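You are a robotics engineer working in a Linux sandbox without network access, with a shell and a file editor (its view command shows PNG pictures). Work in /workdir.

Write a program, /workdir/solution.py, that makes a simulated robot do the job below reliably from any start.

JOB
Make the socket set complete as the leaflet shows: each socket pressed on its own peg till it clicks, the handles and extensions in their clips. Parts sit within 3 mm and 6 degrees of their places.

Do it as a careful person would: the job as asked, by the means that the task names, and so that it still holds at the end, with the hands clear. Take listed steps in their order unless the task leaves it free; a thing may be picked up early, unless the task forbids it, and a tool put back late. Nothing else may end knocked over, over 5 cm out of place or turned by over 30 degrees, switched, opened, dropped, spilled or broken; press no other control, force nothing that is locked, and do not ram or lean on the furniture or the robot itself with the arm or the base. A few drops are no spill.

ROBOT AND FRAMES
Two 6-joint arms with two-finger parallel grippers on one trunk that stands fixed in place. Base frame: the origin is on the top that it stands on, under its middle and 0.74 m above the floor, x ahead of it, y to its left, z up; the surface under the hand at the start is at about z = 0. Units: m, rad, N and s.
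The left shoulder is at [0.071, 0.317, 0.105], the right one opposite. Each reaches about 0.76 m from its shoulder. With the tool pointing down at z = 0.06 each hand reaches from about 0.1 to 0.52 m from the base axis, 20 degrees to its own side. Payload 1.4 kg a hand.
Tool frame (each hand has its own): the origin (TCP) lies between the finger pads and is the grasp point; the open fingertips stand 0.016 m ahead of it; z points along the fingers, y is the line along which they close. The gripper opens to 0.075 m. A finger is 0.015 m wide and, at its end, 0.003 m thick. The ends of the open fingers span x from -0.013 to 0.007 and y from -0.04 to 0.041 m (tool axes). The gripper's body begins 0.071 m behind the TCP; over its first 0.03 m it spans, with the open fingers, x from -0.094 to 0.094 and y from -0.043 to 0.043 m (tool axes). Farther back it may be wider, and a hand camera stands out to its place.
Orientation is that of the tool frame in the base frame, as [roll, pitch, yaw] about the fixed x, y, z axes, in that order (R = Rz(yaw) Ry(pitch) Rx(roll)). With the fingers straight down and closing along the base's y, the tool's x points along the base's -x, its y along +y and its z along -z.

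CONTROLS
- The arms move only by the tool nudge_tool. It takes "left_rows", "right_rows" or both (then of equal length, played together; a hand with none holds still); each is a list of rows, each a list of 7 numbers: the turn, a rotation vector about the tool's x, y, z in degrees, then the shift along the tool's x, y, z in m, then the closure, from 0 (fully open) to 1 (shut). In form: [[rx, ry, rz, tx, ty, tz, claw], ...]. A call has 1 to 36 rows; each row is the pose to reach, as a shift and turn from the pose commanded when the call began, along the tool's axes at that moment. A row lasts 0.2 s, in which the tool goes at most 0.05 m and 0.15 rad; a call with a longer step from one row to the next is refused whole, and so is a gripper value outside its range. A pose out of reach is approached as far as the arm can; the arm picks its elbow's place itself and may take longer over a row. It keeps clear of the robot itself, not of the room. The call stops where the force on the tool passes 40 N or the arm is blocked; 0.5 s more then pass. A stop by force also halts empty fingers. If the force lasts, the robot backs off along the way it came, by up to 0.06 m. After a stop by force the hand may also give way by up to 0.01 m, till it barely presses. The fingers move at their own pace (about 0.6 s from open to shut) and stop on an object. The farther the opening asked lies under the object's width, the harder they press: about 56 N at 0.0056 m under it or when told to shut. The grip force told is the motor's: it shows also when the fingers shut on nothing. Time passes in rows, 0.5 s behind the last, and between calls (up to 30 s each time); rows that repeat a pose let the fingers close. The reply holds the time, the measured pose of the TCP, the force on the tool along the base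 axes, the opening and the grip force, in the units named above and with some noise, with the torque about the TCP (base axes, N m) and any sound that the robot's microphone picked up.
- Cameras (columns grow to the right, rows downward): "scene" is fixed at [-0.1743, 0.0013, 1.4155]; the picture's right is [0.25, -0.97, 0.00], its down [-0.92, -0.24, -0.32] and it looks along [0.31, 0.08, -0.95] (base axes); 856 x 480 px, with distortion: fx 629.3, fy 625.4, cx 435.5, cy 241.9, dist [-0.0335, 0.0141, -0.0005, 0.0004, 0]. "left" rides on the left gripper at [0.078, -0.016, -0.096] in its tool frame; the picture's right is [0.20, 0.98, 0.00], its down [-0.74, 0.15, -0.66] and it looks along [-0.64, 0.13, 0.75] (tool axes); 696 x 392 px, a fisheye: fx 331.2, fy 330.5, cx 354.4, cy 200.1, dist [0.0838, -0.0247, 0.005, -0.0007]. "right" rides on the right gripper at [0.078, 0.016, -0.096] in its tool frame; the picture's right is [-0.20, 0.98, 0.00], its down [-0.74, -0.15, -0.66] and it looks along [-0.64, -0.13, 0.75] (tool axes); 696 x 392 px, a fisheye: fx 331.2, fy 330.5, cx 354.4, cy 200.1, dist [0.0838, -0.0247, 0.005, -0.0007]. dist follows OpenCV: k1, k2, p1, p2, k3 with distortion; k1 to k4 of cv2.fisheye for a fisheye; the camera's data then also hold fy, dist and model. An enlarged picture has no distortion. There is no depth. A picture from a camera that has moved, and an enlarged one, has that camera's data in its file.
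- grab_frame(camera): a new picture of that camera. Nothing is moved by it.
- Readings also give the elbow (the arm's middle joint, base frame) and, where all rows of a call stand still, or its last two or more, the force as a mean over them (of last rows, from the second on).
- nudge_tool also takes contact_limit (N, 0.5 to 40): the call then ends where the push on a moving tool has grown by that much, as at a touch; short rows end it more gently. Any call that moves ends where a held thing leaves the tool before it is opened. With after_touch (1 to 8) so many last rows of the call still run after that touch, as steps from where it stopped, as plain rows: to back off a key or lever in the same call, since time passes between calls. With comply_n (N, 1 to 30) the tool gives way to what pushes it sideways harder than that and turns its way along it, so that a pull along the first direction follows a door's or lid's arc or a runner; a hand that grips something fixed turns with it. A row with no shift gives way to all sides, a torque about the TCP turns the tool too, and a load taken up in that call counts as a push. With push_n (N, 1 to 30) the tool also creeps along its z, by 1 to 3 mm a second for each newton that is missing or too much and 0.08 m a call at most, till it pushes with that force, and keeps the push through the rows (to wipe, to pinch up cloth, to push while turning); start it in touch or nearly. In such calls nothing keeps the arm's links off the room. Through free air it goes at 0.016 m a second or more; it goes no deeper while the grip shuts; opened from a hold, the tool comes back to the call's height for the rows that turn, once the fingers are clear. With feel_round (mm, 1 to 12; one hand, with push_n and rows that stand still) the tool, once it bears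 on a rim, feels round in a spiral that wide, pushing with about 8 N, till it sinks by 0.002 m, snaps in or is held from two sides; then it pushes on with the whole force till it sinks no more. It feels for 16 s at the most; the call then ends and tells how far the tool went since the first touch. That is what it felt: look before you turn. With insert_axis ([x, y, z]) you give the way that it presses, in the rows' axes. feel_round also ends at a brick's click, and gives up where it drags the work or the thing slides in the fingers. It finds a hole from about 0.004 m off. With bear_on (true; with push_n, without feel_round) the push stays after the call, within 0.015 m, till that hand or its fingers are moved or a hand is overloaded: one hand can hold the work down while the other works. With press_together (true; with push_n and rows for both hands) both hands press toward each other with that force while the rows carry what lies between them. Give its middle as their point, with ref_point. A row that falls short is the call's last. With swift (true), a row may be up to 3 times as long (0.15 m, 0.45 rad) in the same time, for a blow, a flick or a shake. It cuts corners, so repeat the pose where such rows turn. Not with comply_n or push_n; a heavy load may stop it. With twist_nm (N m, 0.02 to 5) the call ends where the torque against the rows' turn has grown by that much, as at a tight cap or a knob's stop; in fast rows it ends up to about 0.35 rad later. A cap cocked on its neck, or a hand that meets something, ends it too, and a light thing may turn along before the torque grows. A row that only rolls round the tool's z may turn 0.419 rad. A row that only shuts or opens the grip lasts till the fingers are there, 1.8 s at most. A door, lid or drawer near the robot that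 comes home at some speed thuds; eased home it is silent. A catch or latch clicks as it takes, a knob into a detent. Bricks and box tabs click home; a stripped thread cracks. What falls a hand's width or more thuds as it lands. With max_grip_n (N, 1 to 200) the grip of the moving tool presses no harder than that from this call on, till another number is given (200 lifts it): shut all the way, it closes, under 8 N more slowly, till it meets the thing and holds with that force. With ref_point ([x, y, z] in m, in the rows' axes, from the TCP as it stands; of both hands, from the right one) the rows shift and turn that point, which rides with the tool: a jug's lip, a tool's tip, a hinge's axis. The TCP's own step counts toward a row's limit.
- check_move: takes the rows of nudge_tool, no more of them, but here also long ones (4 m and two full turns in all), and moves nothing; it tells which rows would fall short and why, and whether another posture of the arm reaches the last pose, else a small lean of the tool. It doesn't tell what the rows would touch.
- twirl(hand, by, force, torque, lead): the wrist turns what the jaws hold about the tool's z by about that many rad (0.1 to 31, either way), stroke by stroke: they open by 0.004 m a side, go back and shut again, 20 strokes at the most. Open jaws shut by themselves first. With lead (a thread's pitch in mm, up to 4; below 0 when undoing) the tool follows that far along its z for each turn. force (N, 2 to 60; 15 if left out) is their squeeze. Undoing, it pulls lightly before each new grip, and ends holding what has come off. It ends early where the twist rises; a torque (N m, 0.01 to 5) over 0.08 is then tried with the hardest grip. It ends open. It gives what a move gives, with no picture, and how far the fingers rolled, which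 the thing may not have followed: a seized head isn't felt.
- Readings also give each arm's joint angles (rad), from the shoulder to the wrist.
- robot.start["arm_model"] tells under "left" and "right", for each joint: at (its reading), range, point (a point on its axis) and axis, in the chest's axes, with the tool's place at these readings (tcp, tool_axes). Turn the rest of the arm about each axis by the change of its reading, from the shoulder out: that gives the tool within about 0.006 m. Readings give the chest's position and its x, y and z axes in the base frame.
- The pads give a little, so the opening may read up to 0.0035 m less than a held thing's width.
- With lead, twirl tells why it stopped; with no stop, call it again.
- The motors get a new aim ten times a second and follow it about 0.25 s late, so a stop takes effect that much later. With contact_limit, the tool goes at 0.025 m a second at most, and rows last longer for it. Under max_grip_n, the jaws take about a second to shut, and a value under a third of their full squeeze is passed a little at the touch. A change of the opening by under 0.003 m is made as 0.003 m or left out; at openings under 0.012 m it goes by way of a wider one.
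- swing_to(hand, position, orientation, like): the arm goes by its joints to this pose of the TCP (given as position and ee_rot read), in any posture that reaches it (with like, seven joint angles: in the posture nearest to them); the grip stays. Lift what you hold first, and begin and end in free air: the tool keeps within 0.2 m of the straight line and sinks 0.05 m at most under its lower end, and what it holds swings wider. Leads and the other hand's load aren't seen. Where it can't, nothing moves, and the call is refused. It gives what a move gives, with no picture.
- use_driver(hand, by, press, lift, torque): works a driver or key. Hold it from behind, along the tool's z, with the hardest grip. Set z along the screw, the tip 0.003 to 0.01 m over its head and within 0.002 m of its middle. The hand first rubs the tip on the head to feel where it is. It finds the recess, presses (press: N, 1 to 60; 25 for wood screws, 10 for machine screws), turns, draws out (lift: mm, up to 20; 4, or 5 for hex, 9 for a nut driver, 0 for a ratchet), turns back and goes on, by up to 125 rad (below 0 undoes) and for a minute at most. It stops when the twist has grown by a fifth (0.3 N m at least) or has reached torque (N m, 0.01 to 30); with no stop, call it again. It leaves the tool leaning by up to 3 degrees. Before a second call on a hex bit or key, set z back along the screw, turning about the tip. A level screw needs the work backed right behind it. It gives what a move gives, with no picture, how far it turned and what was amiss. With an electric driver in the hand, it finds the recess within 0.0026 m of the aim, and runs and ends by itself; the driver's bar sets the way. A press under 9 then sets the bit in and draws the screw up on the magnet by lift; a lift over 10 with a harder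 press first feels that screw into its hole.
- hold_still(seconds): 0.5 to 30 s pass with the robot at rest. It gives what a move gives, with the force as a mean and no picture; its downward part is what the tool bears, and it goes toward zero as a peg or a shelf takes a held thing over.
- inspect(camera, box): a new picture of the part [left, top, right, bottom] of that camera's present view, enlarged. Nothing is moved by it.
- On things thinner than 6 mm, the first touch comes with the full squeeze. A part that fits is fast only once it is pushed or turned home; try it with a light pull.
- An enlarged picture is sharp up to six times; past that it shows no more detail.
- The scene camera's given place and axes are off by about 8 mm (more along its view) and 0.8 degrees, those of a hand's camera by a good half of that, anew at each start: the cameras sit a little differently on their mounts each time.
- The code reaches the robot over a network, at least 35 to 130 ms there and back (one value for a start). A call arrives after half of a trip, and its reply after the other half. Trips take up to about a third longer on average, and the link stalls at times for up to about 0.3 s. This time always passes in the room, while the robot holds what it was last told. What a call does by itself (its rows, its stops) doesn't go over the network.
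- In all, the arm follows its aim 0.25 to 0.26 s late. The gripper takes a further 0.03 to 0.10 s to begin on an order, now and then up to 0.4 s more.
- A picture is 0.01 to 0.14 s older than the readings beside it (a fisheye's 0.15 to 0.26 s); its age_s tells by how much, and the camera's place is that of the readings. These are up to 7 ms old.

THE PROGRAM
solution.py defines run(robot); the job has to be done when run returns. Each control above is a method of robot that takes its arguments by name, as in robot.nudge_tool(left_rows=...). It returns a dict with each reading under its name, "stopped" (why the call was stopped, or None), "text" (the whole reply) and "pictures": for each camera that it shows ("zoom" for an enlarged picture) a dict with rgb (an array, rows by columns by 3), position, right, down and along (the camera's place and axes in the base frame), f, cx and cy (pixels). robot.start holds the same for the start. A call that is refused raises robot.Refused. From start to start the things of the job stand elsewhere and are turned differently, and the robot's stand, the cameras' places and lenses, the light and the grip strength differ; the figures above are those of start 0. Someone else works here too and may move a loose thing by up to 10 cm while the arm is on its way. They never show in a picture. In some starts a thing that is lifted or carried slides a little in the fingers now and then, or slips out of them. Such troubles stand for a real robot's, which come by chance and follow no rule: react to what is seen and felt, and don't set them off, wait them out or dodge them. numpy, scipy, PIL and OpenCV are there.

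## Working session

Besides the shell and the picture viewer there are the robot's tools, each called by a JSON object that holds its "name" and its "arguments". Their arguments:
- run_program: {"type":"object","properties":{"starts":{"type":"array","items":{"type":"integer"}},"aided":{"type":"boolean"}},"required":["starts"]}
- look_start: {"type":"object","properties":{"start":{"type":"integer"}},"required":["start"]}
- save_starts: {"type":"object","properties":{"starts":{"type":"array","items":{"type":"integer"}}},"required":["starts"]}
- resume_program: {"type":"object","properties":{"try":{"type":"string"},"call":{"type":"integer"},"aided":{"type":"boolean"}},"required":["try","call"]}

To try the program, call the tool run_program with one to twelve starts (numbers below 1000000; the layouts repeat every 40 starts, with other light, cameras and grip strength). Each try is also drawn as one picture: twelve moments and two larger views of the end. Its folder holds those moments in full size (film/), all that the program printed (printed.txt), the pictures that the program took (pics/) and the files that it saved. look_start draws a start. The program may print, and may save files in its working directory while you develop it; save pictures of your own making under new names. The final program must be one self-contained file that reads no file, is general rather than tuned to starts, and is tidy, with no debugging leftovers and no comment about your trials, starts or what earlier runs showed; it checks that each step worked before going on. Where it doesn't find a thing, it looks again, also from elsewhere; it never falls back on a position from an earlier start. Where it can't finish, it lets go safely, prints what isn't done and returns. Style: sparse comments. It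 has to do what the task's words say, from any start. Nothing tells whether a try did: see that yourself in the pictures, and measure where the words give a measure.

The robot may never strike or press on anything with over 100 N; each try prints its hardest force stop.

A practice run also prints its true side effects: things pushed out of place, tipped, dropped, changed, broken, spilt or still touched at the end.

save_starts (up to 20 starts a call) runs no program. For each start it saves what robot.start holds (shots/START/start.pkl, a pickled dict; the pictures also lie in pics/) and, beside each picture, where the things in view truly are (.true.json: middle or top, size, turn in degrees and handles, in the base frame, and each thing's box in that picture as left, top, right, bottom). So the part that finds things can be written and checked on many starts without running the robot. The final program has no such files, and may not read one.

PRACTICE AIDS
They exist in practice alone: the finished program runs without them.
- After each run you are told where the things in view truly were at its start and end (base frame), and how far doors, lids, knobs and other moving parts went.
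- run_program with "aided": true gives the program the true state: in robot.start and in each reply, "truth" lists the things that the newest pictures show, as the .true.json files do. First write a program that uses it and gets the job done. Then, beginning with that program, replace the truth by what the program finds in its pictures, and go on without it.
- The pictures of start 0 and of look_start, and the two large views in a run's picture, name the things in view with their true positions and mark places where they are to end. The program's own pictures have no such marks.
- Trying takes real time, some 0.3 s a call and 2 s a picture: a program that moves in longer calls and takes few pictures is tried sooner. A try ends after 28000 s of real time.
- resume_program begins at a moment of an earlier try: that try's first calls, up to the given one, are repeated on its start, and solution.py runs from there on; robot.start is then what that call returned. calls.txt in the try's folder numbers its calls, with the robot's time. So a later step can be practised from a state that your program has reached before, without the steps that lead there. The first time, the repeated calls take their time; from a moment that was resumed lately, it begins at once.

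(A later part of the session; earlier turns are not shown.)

View /workdir/tmp/a.png

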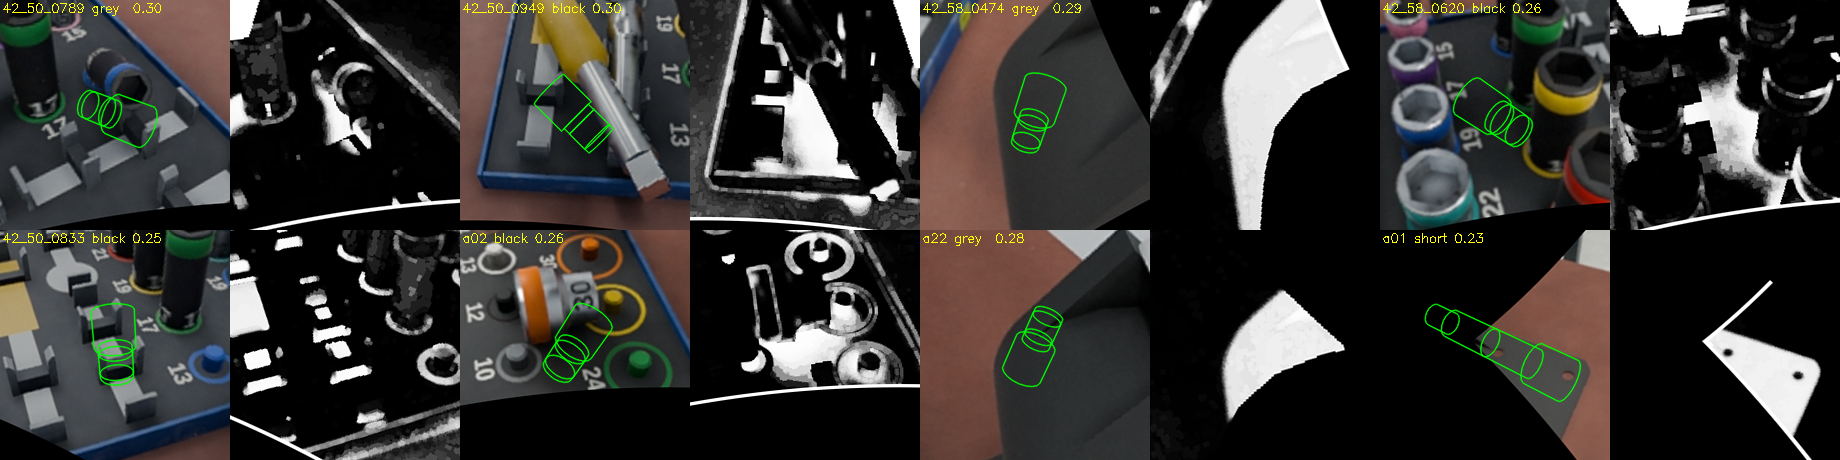

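```bash
cd /workdir; ls; wc -l src/*.py dev/*.py; cat mk.sh; cat src/a_geom.py src/b_model.py
```

```text
bak
bk.sh
dev
ev.sh
mk.sh
nt.sh
pics
runs
shots
solution.py
src
start0
tmp
   113 src/a_geom.py
   127 src/b_model.py
   238 src/c_vision.py
   198 src/d_parts.py
   224 src/e_arm.py
   270 src/f_world.py
   135 src/f_zstray.py
   183 src/g_plan.py
   213 src/h_look.py
   257 src/i_job.py
    46 dev/base.py
    25 dev/cam.py
    22 dev/data.py
    59 dev/dbg.py
    23 dev/drops.py
    15 dev/exp1.py
    28 dev/exp2.py
    28 dev/exp3.py
    18 dev/exp4.py
    41 dev/exp5.py
    11 dev/exp6.py
    23 dev/exp7.py
    26 dev/kin.py
    36 dev/lint.py
    24 dev/logs.py
    41 dev/mock.py
    13 dev/run_survey.py
    46 dev/smoke.py
    87 dev/track.py
     8 dev/x1.py
    35 dev/x2.py
    23 dev/x3.py
    33 dev/x4.py
  2669 total
#!/bin/bash
cd /workdir; cat src/*.py "$@" > solution.py; python dev/lint.py
"""Completes the socket set with both arms, guided by the hand cameras.

Poses are 4x4 matrices. Each arm is calibrated against the printed holder, so that both work in the holder's world.
"""
from contextlib import suppress
from dataclasses import dataclass
from functools import cache

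import cv2
import numpy as np
from scipy.optimize import least_squares
from scipy.spatial.transform import Rotation

MM = 1e-3
DEG = np.pi / 180
X, Y, Z = np.eye(3)
inv = np.linalg.inv
norm = np.linalg.norm


class Trouble(Exception):
    """A step did not work; the part in hand, if any, is still to be dealt with."""


# ---------------------------------------------------------------- poses and kinematics

def shift(p):
    p = np.asarray(p, float)
    T = np.zeros(p.shape[:-1] + (4, 4)) + np.eye(4)
    T[..., :3, 3] = p
    return T


def turn(v):
    v = np.asarray(v, float)
    T = shift(0 * v)
    T[..., :3, :3] = Rotation.from_rotvec(v.reshape(-1, 3)).as_matrix().reshape(v.shape + (3,))
    return T


def about(axis, angle):
    return turn(np.multiply.outer(angle, axis))


def untwist(v):
    return shift(v[..., :3]) @ turn(v[..., 3:])


def twist(T):
    v = Rotation.from_matrix(T[..., :3, :3].reshape(-1, 3, 3)).as_rotvec()
    return np.concatenate([T[..., :3, 3], v.reshape(T.shape[:-2] + (3,))], -1)


def apply(T, points):
    return np.asarray(points, float) @ T[..., :3, :3].swapaxes(-1, -2) + T[..., None, :3, 3]


def at(T, point):
    return T[..., :3, :3] @ np.asarray(point, float) + T[..., :3, 3]


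def unit(v):
    return v / (norm(v, axis=-1, keepdims=True) + 1e-12)


def grid(*axes):
    return np.stack(np.meshgrid(*axes, indexing='ij'), -1).reshape(-1, len(axes))


def downward(p, yaw, tilt):
    """Tool pose at p with the fingers down, tilted towards the heading yaw."""
    return shift(p) @ about(Z, yaw) @ about(Y, np.pi - tilt)


LINKS = np.array([[0, 0, 0], [0.02, 0, 0], [0, 0, 0.264], [-0.06, 0, 0.245], [0, 0, 0.074], [0, 0, 0]])
AXES = (Z, Y, Y, Y, X, Z)
WRIST_TO_TCP = np.array([0.044, 0, 0.1663])
LOWEST = np.array([-2.583, -1.536, 0.44, -1.536, -1.536, -2.059])
HIGHEST = np.array([2.583, 2.059, 3.054, 1.536, 1.536, 2.059])


def joint_frames(q):
    frames = [np.eye(4)]
    for j in range(6):
        frames.append(frames[-1] @ shift(LINKS[j]) @ about(AXES[j], q[..., j]))
    return frames[1:] + [frames[-1] @ shift(WRIST_TO_TCP)]


def forward(q):
    return joint_frames(q)[-1]


def inverse(T):
    """Joint angles for tool poses in the arm's own frame; beyond their range where out of reach."""
    wrist = at(T, -WRIST_TO_TCP)
    q1 = np.arctan2(wrist[..., 1], wrist[..., 0])
    M = about(Z, -q1) @ T
    pitch = np.arctan2(M[..., 0, 2], M[..., 2, 2]) % (2 * np.pi)
    x = norm(wrist[..., :2], axis=-1) - LINKS[1, 0] - LINKS[4, 2] * np.sin(pitch)
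    z = wrist[..., 2] - LINKS[4, 2] * np.cos(pitch)
    upper, fore = norm(LINKS[2:4], axis=1)
    cosine = (x * x + z * z - upper ** 2 - fore ** 2) / (2 * upper * fore)
    bend = np.arccos(np.clip(cosine, -1, 1))
    q2 = np.arctan2(x, z) - np.arctan2(fore * np.sin(bend), upper + fore * np.cos(bend))
    q3 = bend + np.arctan2(-LINKS[3, 0], LINKS[3, 2])
    q5 = -np.arcsin(np.clip(M[..., 1, 2], -1, 1))
    return np.stack([q1, q2, q3, pitch - q2 - q3, q5, np.arctan2(M[..., 1, 0], M[..., 1, 1])], -1)


def joint_room(q):
    return np.minimum(q - LOWEST, HIGHEST - q).min(-1)


# ---------------------------------------------------------------- the set

COLOURS = dict(red=(190, 45, 40), orange=(215, 120, 40), yellow=(210, 180, 60), green=(55, 140, 70),
               teal=(55, 160, 155), blue=(45, 90, 175), purple=(115, 70, 155), pink=(205, 130, 155),
               brown=(115, 72, 45), white=(205, 208, 205), black=(28, 28, 28), grey=(115, 122, 128),
               plate=(62, 65, 66), steel=(165, 172, 178), rim=(35, 65, 115), table=(135, 95, 85))
# How the parts' surfaces look, from deep shade to full light.
SHADES = dict(red=[(42, 2, 1), (115, 8, 3), (205, 55, 45)], orange=[(72, 32, 1), (160, 72, 3), (220, 120, 40)],
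              yellow=[(62, 46, 1), (155, 120, 4), (210, 180, 65)], green=[(8, 42, 17), (20, 100, 40), (55, 145, 70)],
              teal=[(10, 42, 42), (24, 100, 100), (55, 165, 160)], blue=[(4, 20, 48), (10, 48, 112), (45, 92, 180)],
              purple=[(32, 15, 36), (68, 34, 78), (115, 70, 155)], pink=[(88, 45, 58), (160, 86, 112), (210, 135, 160)],
              brown=[(30, 13, 3), (72, 33, 9), (100, 55, 22)], white=[(96, 91, 88), (150, 146, 142), (225, 225, 222)],
              grey=[(42, 42, 44), (70, 71, 75), (108, 113, 118)], black=[(2, 2, 2), (19, 13, 12), (40, 39, 39)],
              plate=[(42, 43, 44), (50, 52, 53)], rim=[(12, 25, 55), (45, 80, 140)], table=[(60, 34, 27), (125, 75, 63), (165, 120, 110)],
              bar=[(120, 122, 125), (160, 163, 165)], clip=[(35, 36, 38), (80, 83, 87)],
              steel=[(92, 94, 98), (150, 155, 160), (255, 255, 255)],
              metal=[(14, 15, 16), (60, 65, 70), (140, 145, 150), (255, 255, 255)],
              red_grip=[(55, 3, 2), (150, 15, 10), (205, 60, 52), (180, 72, 64), (135, 42, 37), (105, 22, 21)],
              yellow_grip=[(80, 60, 2), (165, 130, 5), (218, 182, 65), (200, 175, 110), (150, 122, 48)])
HOLDER_HALF = np.array([185, 112]) * MM
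PLATE = 12 * MM
RIM_TOP, RIM_WIDTH = 16 * MM, 3.7 * MM
PEG_RADIUS = 6 * MM
PEG_TOP = 25 * MM
TALLEST = 80 * MM
LEAFLET_SIZE = np.array([0.42, 0.297])
LEAFLET_LEAN = 60 * DEG
LYING = about(Y, np.pi / 2) @ about(Z, np.pi)


@dataclass(eq=False)
class Part:
    """A solid of revolution about its own z axis, as (from, to, radius, colour) sections."""
    name: str
    sections: list
    home: np.ndarray
    pose: np.ndarray = None
    seated: bool = False
    stray: bool = False  # not resting on the table in its ordinary way
    last_seen: np.ndarray = None

    @property
    def length(self):
        return self.sections[-1][1]

    @property
    def radius(self):
        return max(section[2] for section in self.sections)

    @property
    def weights(self):
        return np.array([(z1 - z0) * np.pi * r * r * (1.5e4 if 'grip' in str(colour) else 5e4) for z0, z1, r, colour in self.sections])

    @property
    def weight(self):
        return self.weights.sum()

    @property
    def balance(self):
        return np.average([(z0 + z1) / 2 for z0, z1, *_ in self.sections], weights=self.weights)

    def radius_at(self, z):
        return next(r for _, z1, r, _ in self.sections if z <= z1)

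    @property
    def middle(self):
        return at(self.pose, Z * self.length / 2)

    @property
    def toppled(self):
        return isinstance(self, Socket) and self.pose[2, 2] < 0.7

    def lose(self):
        self.last_seen, self.pose, self.seated = self.middle, None, False


class Socket(Part):
    def __init__(self, colour, size, u, v, deep=False):
        height = 66 if deep else 42 if size >= 24 else 38
        top = 0.665 * size + 1
        foot = min(max(top, 11), 15)
        body = 'black' if deep else 'steel'
        sections = [(0, 20, foot, body), (20, height - 14, top, body),
                    (height - 14, height - 2.8, top + 0.12, colour), (height - 2.8, height, top, body)]
        super().__init__(f'{"deep " if deep else ""}{colour} socket', [(a * MM, b * MM, r * MM, c) for a, b, r, c in sections],
                         shift([u * MM, v * MM, PLATE]))
        self.colour, self.deep, self.top_radius = colour, deep, top * MM
        self.key = self.sections[2]
        self.stances = [np.eye(4), shift(Z * self.radius) @ LYING, shift(Z * self.length) @ about(X, np.pi)]
        self.rest, self.on_its_side, self.upside_down = self.stances
        self.datum, self.clearance = 0.0, 17 * MM
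        self.mounts = [(self.home[:3, 3], np.array([PEG_RADIUS, PEG_TOP - PLATE]))]


class Tool(Part):
    """Borders are where its leading colour ends, as (direction, corners of the profile)."""

    def __init__(self, name, sections, home, pitch, clips, grips, borders):
        super().__init__(name, [(a * MM, b * MM, r * MM, c) for a, b, r, c in sections], shift(np.r_[home, 30.5] * MM) @ LYING)
        self.clips, self.grips = np.array(clips) * MM, np.array(grips) * MM
        self.borders = [(way, np.array(corners) * MM) for way, corners in borders]
        self.datum, self.clearance = self.clips.mean(), 14 * MM
        self.key = self.sections[self.sections[0][3] == 'steel']
        self.rest = shift(Z * self.sections[0][2]) @ about(Y, pitch * DEG) @ LYING
        self.stances = [self.rest]
        self.mounts = [(at(self.home, Z * z) - Z * 7.5 * MM, np.array([4 * MM, self.radius_at(z) + 4.7 * MM, 12 * MM])) for z in self.clips]
        self.mounts += [(at(self.home, Z * z) - Z * 10.5 * MM, np.array([1.5, 8, 8]) * MM) for z in (-3.3 * MM, self.length + 3.3 * MM)]


def make_parts():
    """All parts in the leaflet's order, with their homes in the holder's frame."""
    back_row = zip(('red', 'orange', 'yellow', 'green', 'teal', 'blue', 'purple', 'pink'),
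                   (32, 30, 27, 24, 22, 19, 17, 15), (-150.6, -96.75, -46.15, 0.45, 43.7, 83.7, 120.3, 154.4))
    front_row = zip(('brown', 'white', 'black', 'grey', 'red', 'yellow', 'green', 'blue'),
                    (14, 13, 12, 10, 21, 19, 17, 13), (np.arange(8) - 3.5) * 43.33)
    return ([Socket(colour, size, u, 78) for colour, size, u in back_row]
            + [Socket(colour, size, u, 14, deep=u > 0) for colour, size, u in front_row]
            + [Tool('short extension', [(0, 20, 11, 'steel'), (20, 76, 8, 'steel'), (76, 90, 6.4, 'steel')],
                    (78.9, -38), 3.0, (27.5, 61), (42, 44, 46), [(-1, [(0, 10.5)]), (1, [(90, 6.4)])]),
               Tool('ratchet handle', [(0, 98, 12.7, 'red_grip'), (98, 194, 7.5, 'steel'), (194, 230, 18, None)],
                    (-170.3, -38), 0.7, (30, 170), (122,), [(1, [(93, 11.8), (98.3, 8)])]),
               Tool('spinner handle', [(0, 80, 13, 'yellow_grip'), (80, 146, 8, 'steel'), (146, 160, 6.4, 'steel')],
                    (7.8, -84), 0.0, (25, 124.5), (62,), [(1, [(77, 13), (84, 8)])]),
               Tool('long extension', [(0, 20, 11, 'steel'), (20, 146, 8, 'steel'), (146, 160, 6.4, 'steel')],
                    (-168.2, -84), 1.7, (35, 125), (54, 64, 94, 106), [(-1, [(0, 10.5)]), (1, [(160, 6.4)])])])
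```

```bash
cd /workdir; cat src/c_vision.py src/d_parts.py
```

```text
# ---------------------------------------------------------------- pictures and edge fitting

def camera_pose(picture):
    T = shift(picture['position'])
    u, _, v = np.linalg.svd(np.array([picture['right'], picture['down'], picture['along']]).T)
    T[:3, :3] = u @ v
    return T


class View:
    """A picture together with the pose of its camera."""

    def __init__(self, picture):
        self.lens = {key: picture[key] for key in ('f', 'fy', 'cx', 'cy', 'model', 'dist') if key in picture}
        self.rgb = picture['rgb']
        self.size = np.array(self.rgb.shape[1::-1])
        self.read_pose = camera_pose(picture)
        self.pose = self.read_pose
        self.gain = np.ones(3, np.float32)

    @property
    def eye(self):
        return self.pose[:3, 3]

    def image_of(self, local):
        x, y, z = np.moveaxis(local, -1, 0)
        k = self.lens.get('dist')
        if self.lens.get('model') == 'fisheye':
            r = np.hypot(x, y) + 1e-12
            t = np.minimum(np.arctan2(r, z), 1.5)
            gain = t * (1 + t ** 2 * (k[0] + t ** 2 * (k[1] + t ** 2 * (k[2] + t ** 2 * k[3])))) / r
            a, b = x * gain, y * gain
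        else:
            a, b = x / np.maximum(z, 1e-6), y / np.maximum(z, 1e-6)
            if k is not None:
                r2 = np.minimum(a * a + b * b, 3.0)
                gain = 1 + r2 * (k[0] + r2 * (k[1] + r2 * k[4]))
                a, b = (a * gain + 2 * k[2] * a * b + k[3] * (r2 + 2 * a * a),
                        b * gain + 2 * k[3] * a * b + k[2] * (r2 + 2 * b * b))
        lens = self.lens
        return np.stack([lens['f'] * a + lens['cx'], lens.get('fy', lens['f']) * b + lens['cy']], -1)

    def project(self, points):
        return self.image_of((points - self.eye) @ self.pose[:3, :3])

    def inside(self, pixels, border=3):
        return ((pixels > border) & (pixels < self.size - 1 - border)).all(-1)

    def smooth(self, sigma):
        return cv2.GaussianBlur(self.rgb * self.gain, (0, 0), sigma)


def sample(image, pixels):
    """Bilinear lookup for a two-dimensional array of pixel positions."""
    pixels = np.clip(pixels, -1e4, 1e4).astype(np.float32)
    return cv2.remap(image, pixels[..., 0], pixels[..., 1], cv2.INTER_LINEAR, borderMode=cv2.BORDER_REPLICATE)


def match_edges(view, image, covered, T, edges, reach):
    """Searches across each model edge for the change in colour that the edges' judge likes best."""
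    points, along, outward, judge = edges
    pixels = view.project(apply(T, points))
    tangent = view.project(apply(T, points + 1e-4 * along)) - pixels
    normal = unit(tangent[:, ::-1] * [1, -1])
    normal *= np.sign((normal * (view.project(apply(T, points + 1e-4 * outward)) - pixels)).sum(1))[:, None]
    offsets = np.arange(-reach - 1, reach + 1.01, 0.5)
    strength, score = judge(sample(image, pixels[:, None] + normal[:, None] * offsets[:, None]))
    offsets = offsets[1:-1]
    k = np.argmax((score * np.exp(-0.5 * (offsets / reach) ** 2))[:, 1:-1], 1) + 1
    i = np.arange(len(k))
    before, peak, after = strength[i, k - 1], strength[i, k], strength[i, k + 1]
    found = offsets[k] + 0.5 * np.clip(0.5 * (before - after) / np.minimum(before - 2 * peak + after, -1e-6), -1, 1)
    x, y = np.clip(pixels + 0.5, 0, view.size - 1).astype(int).T
    visible = view.inside(pixels) & ~covered[y, x]
    ok = (score[i, k] > 1) & visible
    return points[ok], (pixels + normal * found[:, None])[ok], normal[ok], int(visible.sum())


@dataclass
class Fit:
    pose: np.ndarray
    information: np.ndarray
    inliers: int
    share: float


def fit_edges(view, edges_at, start, frame, spread, reaches, covered, blur=0.8):
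    """Fits a rigid pose to the picture. The prior's spread is a twist in the given frame."""
    image = view.smooth(blur)
    local, v = inv(frame) @ start, np.zeros(6)
    nudges = np.vstack([np.zeros(6), 1e-5 * np.eye(6)])
    for reach in reaches:
        T = frame @ untwist(v) @ local
        points, targets, normals, tried = match_edges(view, image, covered, T, edges_at(T), reach)
        for _ in range(5):
            misses = ((targets - view.project(apply(frame @ untwist(v + nudges) @ local, points))) * normals).sum(-1)
            J = (misses[0] - misses[1:]).T / 1e-5
            weight = 0.25 / (1 + (misses[0] / (0.25 * reach)) ** 2) / max(1, reach / 4) ** 2
            information = J.T @ (J * weight[:, None])
            v += np.linalg.solve(information + np.diag(spread ** -2), J.T @ (weight * misses[0]) - v / spread ** 2)
    inliers = int((abs(misses[0]) < 0.5 * reaches[-1]).sum())
    return Fit(frame @ untwist(v) @ local, information, inliers, inliers / max(tried, 1))


# ---------------------------------------------------------------- the holder

PRINTED_BARS = [(-170.4, -72.5, -38, 25, 'red'), (-72.5, 24, -38, 14.6, 'steel'), (78.9, 168.9, -38, 14.6, 'steel'),
                (-168.2, -8.2, -84, 14.6, 'steel'), (7.7, 88.3, -84, 25, 'yellow'), (88.3, 167.9, -84, 14.6, 'steel')]
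PRINTED_DISC = (41.8, -38, 18.2)


def holder_edges(parts, eye):
    """Edges of the holder's rim and of the rings and outlines printed on it, for an eye in the holder's frame."""
    pieces = []

    def add(points, outward, inner, outer='plate', height=PLATE):
        outward = np.broadcast_to(np.pad(np.atleast_2d(outward), ((0, 0), (0, 1))), (len(points), 3))
        step = np.subtract(COLOURS[outer], COLOURS[inner])
        pieces.append((np.c_[points * MM, np.full(len(points), height)], np.cross(Z, outward), outward,
                       np.tile(step, (len(points), 1))))

    def compass(angles):
        return np.c_[np.cos(angles), np.sin(angles)]

    for part in parts:
        if isinstance(part, Socket):
            radius = max(part.top_radius / MM, 11) + 0.7
            n = compass(np.linspace(0, 2 * np.pi, int(2.5 * radius), endpoint=False))
            for side in (-1, 1):
                add(part.home[:2, 3] / MM + n * (radius + 1.5 * side), n * side, part.colour)
    for u0, u1, v, width, colour in PRINTED_BARS:
        u = np.arange(u0 + 2, u1 - 1, 3.0)
        for side in (-1, 1):
            add(grid(u, [v + side * width / 2]), [0, side], colour)
        if colour != 'steel':
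            add(grid([u1], v + np.arange(-6, 7, 2.0)), [1, 0], colour, 'steel')
    n = compass(np.r_[0:151:8, 210:360:8] * DEG)
    add(PRINTED_DISC[:2] + n * PRINTED_DISC[2], n, 'steel')
    for n in np.array([[1, 0], [-1, 0], [0, 1], [0, -1]]):
        half, span = abs(n) @ HOLDER_HALF, abs(n[::-1]) @ HOLDER_HALF - 0.008
        line = np.outer(np.arange(-span, span, 0.004), n[::-1])
        add((line + n * half) / MM, n, 'rim', 'table', 0 if eye[:2] @ n > half else RIM_TOP)
        half -= RIM_WIDTH
        add((line + n * half) / MM, -n, 'rim', 'plate', RIM_TOP if eye[:2] @ n > half else PLATE)
    *geometry, steps = [np.concatenate(column) for column in zip(*pieces)]

    def judge(profile):
        change = profile[:, 2:] - profile[:, :-2]
        aligned = (change * unit(steps)[:, None]).sum(2)
        likely = np.clip((aligned / (norm(change, axis=2) + 1e-6) - 0.7) / 0.2, 0, 1)
        return aligned, aligned * likely / np.maximum(3, 0.08 * norm(steps, axis=1))[:, None]

    return *geometry, judge


def holder_print(parts, u, v):
    image = np.tile(np.float32(COLOURS['plate']), u.shape + (1,))
    for part in parts:
        if isinstance(part, Socket):
            r = np.hypot(u - part.home[0, 3], v - part.home[1, 3])
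            ring = abs(r - max(part.top_radius, 11 * MM) - 0.7 * MM) < 1.5 * MM
            image[ring | (r < PEG_RADIUS)] = COLOURS[part.colour]
    u, v = u / MM, v / MM
    for u0, u1, middle, width, colour in PRINTED_BARS:
        image[(u > u0) & (u < u1) & (abs(v - middle) < width / 2)] = COLOURS[colour]
    image[np.hypot(u - PRINTED_DISC[0], v - PRINTED_DISC[1]) < PRINTED_DISC[2]] = COLOURS['steel']
    image[(abs(u) > 182) | (abs(v) > 109)] = COLOURS['rim']
    return image


def contrast(image):
    detail = cv2.GaussianBlur(image, (0, 0), 1.2) - cv2.GaussianBlur(image, (0, 0), 4.8)
    detail = detail @ np.float32([[0.5, 0.8, 0.5], [0.5, -0.8, 0.5], [0.5, 0, -1]])
    return detail / (norm(detail, axis=2, keepdims=True) + 15)


def search_holder(view, parts, guess, span, yaw_span):
    """Best match of the holder's print near a guessed pose."""
    cell = 2 * MM
    half = np.round(HOLDER_HALF / cell).astype(int)
    margin = int(span / cell)
    fine = np.meshgrid(*[(np.arange(-2 * h, 2 * h) + 0.5) * cell / 2 for h in half])
    pattern = contrast(cv2.resize(holder_print(parts, *fine), None, fx=0.5, fy=0.5, interpolation=cv2.INTER_AREA))
    u, v = np.meshgrid(*[(np.arange(-h - margin, h + margin) + 0.5) * cell for h in half])
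    plane = np.stack([u, v, 0 * u + PLATE], -1)
    image = view.smooth(1.0)
    best = (-np.inf, guess)
    for yaw in np.arange(-yaw_span, yaw_span + 0.01, 2.5 * DEG):
        T = guess @ about(Z, yaw)
        pixels = view.project(apply(T, plane))
        seen = contrast(sample(image, pixels)) * view.inside(pixels)[..., None]
        _, score, _, place = cv2.minMaxLoc(cv2.matchTemplate(seen, pattern, cv2.TM_CCORR))
        if score > best[0]:
            best = (score, T @ shift(np.r_[(np.array(place) - margin) * cell, 0]))
    return best[1]


def search_leaflet(views, holder):
    """Pose of the leaflet's lower edge, where pale paper meets the reddish table."""
    maps = []
    for view in views:
        image = view.smooth(1.0)
        reddish = np.clip(((image[..., 0] - image[..., 2]) / (image.sum(2) + 20) - 0.04) / 0.06, 0, 1)
        maps.append((np.clip((image.min(2) - 60) / 50, 0, 1) * (1 - reddish), reddish))
    half = LEAFLET_SIZE[0] / 2
    across, upward = np.linspace(-half, half, 20), np.linspace(0.01, 0.12, 8)

    def outline(grow):
        sides = apply(about(X, LEAFLET_LEAN), grid([-half - grow, half + grow], upward, [0]))
        return np.vstack([grid(across, [-grow], [0]), sides]) + Z * 4 * MM

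    best = holder @ shift(Y * (HOLDER_HALF[1] + 0.06))
    for step, count in ((0.016, 8), (0.006, 3), (0.002, 3)):
        k = np.arange(-count, count + 1)
        moves = grid(k * step, k * step * 0.6, [0], [0], [0], k * step * 3)
        poses = best @ untwist(moves)
        inner, outer = apply(poses, outline(-0.7 * step)), apply(poses, outline(0.7 * step))
        score = 0
        for view, (paper, table) in zip(views, maps):
            a, b = view.project(inner), view.project(outer)
            score += (sample(paper, a) * sample(table, b) * (view.inside(a) & view.inside(b))).sum(1)
        best = poses[score.argmax()]
    return best


def white_balance(views, holder):
    """Gains that give the holder's pale bars their known colour."""
    bars = np.vstack([grid(np.arange(u0 + 4, u1 - 3, 4.0) * MM, [v * MM], [PLATE])
                      for u0, u1, v, _, colour in PRINTED_BARS if colour == 'steel'])
    seen = []
    for view in views:
        pixels = view.project(apply(holder, bars))
        seen.extend(sample(view.smooth(0.8), pixels[None])[0][view.inside(pixels)])
    seen = np.array(seen)
    brightness = seen.sum(1)
    return np.float32([170, 173, 175] / np.median(seen[brightness > 0.8 * np.percentile(brightness, 85)], 0))


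# ---------------------------------------------------------------- recognising parts

@cache
def likeness(colour, sheen=0):
    """How well each coded pixel value suits a surface; the last entry is for pixels that the hand covers."""
    cube = grid(*[np.arange(2, 256, 4)] * 3).astype(np.float32)
    shades = [*SHADES[colour], np.add(SHADES[colour][-1], sheen)]
    shades = np.linspace(shades[:-1], shades[1:], 10).reshape(-1, 3)
    miss = np.min([norm(cube - shade, axis=1) / (9 + 0.075 * norm(shade)) for shade in shades], 0)
    return np.append(1 / (1 + miss ** 4), np.nan).astype(np.float32)


def colour_codes(image):
    return np.clip(image / 4, 0, 63).astype(np.int32) @ np.int32([64 * 64, 64, 1])


def likeness_at(view, colour, points, behind=False):
    """Likeness of the pixels that show the points. Behind a part, only those count that show no other known thing."""
    x, y = np.moveaxis(np.clip(view.project(points) + 0.5, 0, view.size - 1).astype(int), -1, 0)
    return likeness(colour)[(view.backdrop if behind else view.codes)[y, x]]


def on_side(angles, radius, heights):
    a, z = grid(np.multiply(angles, DEG), heights).T
    return np.c_[radius * np.cos(a), radius * np.sin(a), z]


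def features(part):
    """Patches as (colour, points in it, points around it, is an end face), with x towards the eye."""
    found, upright = [], isinstance(part, Socket)
    for k, (z0, z1, r, colour) in enumerate(part.sections):
        if colour is None or z1 - z0 < 9 * MM or (upright and colour == 'steel'):
            continue
        heights = np.linspace(z0 + 3 * MM, z1 - 3 * MM, int((z1 - z0) / 0.016) + 2)
        ends = [z for j, z in ((k - 1, z0 - 4 * MM), (k + 1, z1 + 4 * MM))
                if not 0 <= j < len(part.sections) or part.sections[j][3] not in (colour, None)]
        around = np.vstack([on_side([-90, 90], r + 3.5 * MM, heights), on_side([-30, 0, 30], r, ends)])
        found.append((colour, on_side(np.linspace(-1, 1, 4) * (32 if colour == 'steel' else 50), r, heights), around, False))
    if upright:
        r, z = part.top_radius, [part.length]
        found.append(('metal', on_side(range(0, 360, 36), 0.9 * r - 0.8 * MM, z),
                      on_side(range(80, 281, 40), r + 3 * MM, z), True))
    return found


def nearness(view, points):
    return np.clip((0.46 - norm(view.eye - points, axis=-1)) / 0.25, 0, 1)


def agreement(part, poses, views, strict=True):
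    """How well the views show the part at each pose, from 0 to 1. If strict, a patch out of sight counts against it."""
    patches = features(part)
    middles = at(poses, Z * part.length / 2)
    sums, weights = np.zeros((2, len(patches), len(poses)))
    for view in views:
        weight = nearness(view, middles) * view.inside(view.project(middles), -40)
        k = np.flatnonzero(weight)
        if not len(k):
            continue
        sight = unit(view.eye - middles[k])
        along = (sight * poses[k, :3, 2]).sum(1)
        facing = ((sight + Z)[:, None] @ poses[k, :3, :3])[:, 0]
        frames = poses[k] @ about(Z, np.arctan2(facing[:, 1], facing[:, 0]))
        for j, (colour, within, around, end) in enumerate(patches):
            a, b = likeness_at(view, colour, apply(frames, within)), likeness_at(view, colour, apply(frames, around), behind=end)
            seen = np.isfinite(a).mean(1)
            w = weight[k] * seen ** 2 * np.clip(2 * (abs(along) if end else np.sqrt(1 - along ** 2)) - 0.3, 0, 1)
            sums[j, k] += w * (np.nansum(a, 1) / (seen * len(within) + 1e-6) - np.nansum(b, 1) / (np.isfinite(b).sum(1) + 1e-6))
            weights[j, k] += w
    shares = np.ones_like(weights) if strict else np.minimum(weights, 0.5) ** 2 + 1e-9
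    return np.exp(np.average(np.log(np.maximum(sums / (weights + 0.15), 0.02)), 0, shares))


def presence(colour, centres, radius, views):
    """How much the views show the colour at the near side of upright cylinders."""
    sums, weights = np.zeros((2, len(centres)))
    for view in views:
        weight = nearness(view, centres)
        k = np.flatnonzero(weight)
        value = likeness_at(view, colour, centres[k] + radius * unit((view.eye - centres[k]) * [1, 1, 0]))
        sums[k] += weight[k] * np.nan_to_num(value)
        weights[k] += weight[k] * np.isfinite(value)
    return sums / (weights + 0.3)


def locate(part, views, spots):
    """The likeliest pose in which the part rests on the spots in its ordinary way, as (score, pose)."""
    z0, z1, radius, colour = part.key
    count = 60 if isinstance(part, Tool) else 1
    key = at(part.rest, Z * (z0 + z1) / 2)
    spun = about(Z, np.arange(count) * 2 * np.pi / count) @ shift(-key * [1, 1, 0]) @ part.rest
    centres = spots + Z * key[2]
    value = presence(colour, centres, radius * (count == 1), views)
    likely = np.argsort(-value)[:max(1, (value > 0.25).sum())]
    around = centres[likely, None] + on_side(range(0, 360, 60), radius + 0.015, [0])
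    value = value[likely] - presence(colour, around.reshape(-1, 3), 0, views).reshape(-1, 6).mean(1)
    likely = likely[np.argsort(-value)[:min(30000 // count, 1500)]]
    poses = (shift(spots[likely])[:, None] @ spun).reshape(-1, 4, 4)
    scores = agreement(part, poses, views)
    middles = at(poses, Z * part.length / 2)
    found = []
    for _ in range(2):
        best = scores.argmax()
        found.append(polish(part, poses[best], views))
        scores[(norm(middles - middles[best], axis=1) < 0.022) & (poses[:, :3, 2] @ poses[best, :3, 2] > 0)] = 0
    return max(found, key=lambda item: item[0])


def polish(part, pose, views, strict=True):
    """Slides and turns the part on its surface to where it agrees best, as (score, pose)."""
    for step in (2.5 * MM, 1.2 * MM, 0.6 * MM):
        k = np.arange(-2, 3) * step
        moves = grid(k, k, [0], [0], [0], k[::2] / part.length if isinstance(part, Tool) else [0])
        pivot = shift(at(pose, Z * part.length / 2))
        poses = pivot @ untwist(moves) @ inv(pivot) @ pose
        scores = agreement(part, poses, views, strict)
        pose = poses[scores.argmax()]
    return scores.max(), pose


def slide_along(part, pose, view):
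    """Slides a lying tool along its axis to where its borders show, as (score, pose)."""
    eye = at(inv(pose), view.eye)
    facing = np.arctan2(eye[1], eye[0] + 0.5 * norm(eye[:2])) / DEG
    moves = np.arange(-14, 14, 0.25) * MM
    poses = pose @ shift(np.outer(moves, Z))
    score, total = 0 * moves, 0.1
    for way, corners in part.borders:
        z, r = max(corners, key=lambda c: way * (c[0] - eye[2]) / (norm(eye[:2]) - c[1]))
        within, beyond = (likeness_at(view, part.key[3], apply(poses, on_side(
            facing + np.linspace(-20, 20, 5), r, z + side * way * np.arange(0.25, 5, 0.25) * MM))) for side in (-1, 1))
        seen = np.isfinite(within + beyond)
        weight = seen[abs(moves) < 5 * MM].mean() ** 2 * unit(eye - Z * z)[0] ** 4
        score += weight * np.nansum(within - beyond, 1) / np.maximum(seen.sum(1), 0.4 * seen.shape[1])
        total += weight
    return score.max() / total, poses[score.argmax()]


def shaft_slope(part, home, view):
    """The angle by which a tool's shaft rises from its clips, found as the one along which its shading runs most evenly."""
    z0, z1, radius, _ = part.sections[1]
    eye = at(inv(home), view.eye)
    around = np.arctan2(eye[1], eye[0]) + np.arcsin(np.linspace(-0.95, 0.6, 24) * np.sign(eye[1]))
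    points = on_side(around / DEG, radius, np.linspace(z0 + 7 * MM, z1 - 5 * MM, 40))
    slopes = np.arange(-12, 12.1, 0.25) * DEG
    pivots = shift(np.outer(np.where(slopes > 0, *part.clips), Z))
    pixels = view.project(apply(home @ pivots @ about(Y, slopes) @ inv(pivots), points))
    shading = np.diff(sample(view.smooth(0.6).mean(2), pixels).reshape(len(slopes), 24, 40), axis=1)
    return slopes[(abs(shading.mean(2)).sum(1) / (abs(shading).mean(2).sum(1) + 1e-6)).argmax()]


def part_edges(part, pose, view):
    """The part's outlines and colour borders as the view shows them, each with the colour just inside it."""
    eye = at(inv(pose), view.eye)
    facing, across = np.arctan2(eye[1], eye[0]) / DEG, np.hypot(eye[0], eye[1])
    pieces = []

    def add(points, along, outward, colour):
        pieces.append((points, *np.broadcast_arrays(along, outward, points)[:2], np.full(len(points), colour, object)))

    for k, (z0, z1, r, colour) in enumerate(part.sections):
        limb = np.arccos(min(r / across, 1)) / DEG
        plain = colour in ('steel', None) or (colour == 'black' and part.key[3] != 'black')
        arc = facing + np.linspace(-0.85, 0.85, 25) * limb
        if not plain or z1 - z0 > 9 * MM:
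            sides = on_side([facing - limb, facing + limb], r, np.linspace(z0 + 2 * MM, z1 - 2 * MM, int((z1 - z0) / 0.002)))
            add(sides, Z, sides * [1, 1, 0], None if plain else colour)
        for z, way in ((z0, -1), (z1, 1)):
            if not plain or (k, way) == (0, -1):
                ring = on_side(arc, r - 0.7 * MM * (z == 0), [z])
                add(ring, np.cross(Z, ring), way * Z, None if plain else colour)
    if eye[2] > part.length and isinstance(part, Socket):
        ring = on_side(facing + np.linspace(105, 255, 30), part.top_radius - 0.9 * MM, [part.length])
        add(ring, np.cross(Z, ring), ring * [1, 1, 0], None if part.deep else 'steel')
    points, *rest = [np.concatenate(column) for column in zip(*pieces)]
    rays = points[:, None] + unit(eye - points)[:, None] * np.geomspace(2 * MM, 0.06, 14)[:, None]
    hidden = np.any([(rays[..., 2] > z0) & (rays[..., 2] < z1) & (norm(rays[..., :2], axis=2) < r - 0.5 * MM)
                     for z0, z1, r, _ in part.sections], (0, 2))
    *geometry, colours = [column[~hidden] for column in (points, *rest)]

    def judge(profile):
        strength = norm(profile[:, 2:] - profile[:, :-2], axis=2)
        codes = np.pad(colour_codes(profile), ((0, 0), (4, 4)), 'edge')
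        likely = np.full(strength.shape, 0.6)
        for colour in set(colours) - {None}:
            like = likeness(colour)[codes[colours == colour]]
            likely[colours == colour] = like[:, :-10] * (1 - 0.8 * like[:, 10:])
        return strength, strength * likely / 2

    return *geometry, judge


def fit_part(part, view, start, frame, spread):
    per_mm = view.lens['f'] * MM / norm(view.eye - frame[:3, 3])
    return fit_edges(view, lambda T: part_edges(part, T, view), start, frame, np.array(spread),
                     np.round(np.array([4, 2.5, 1.2, 0.6, 0.5]) * per_mm + 1), view.codes < 0, blur=0.6 + 0.08 * per_mm)
```

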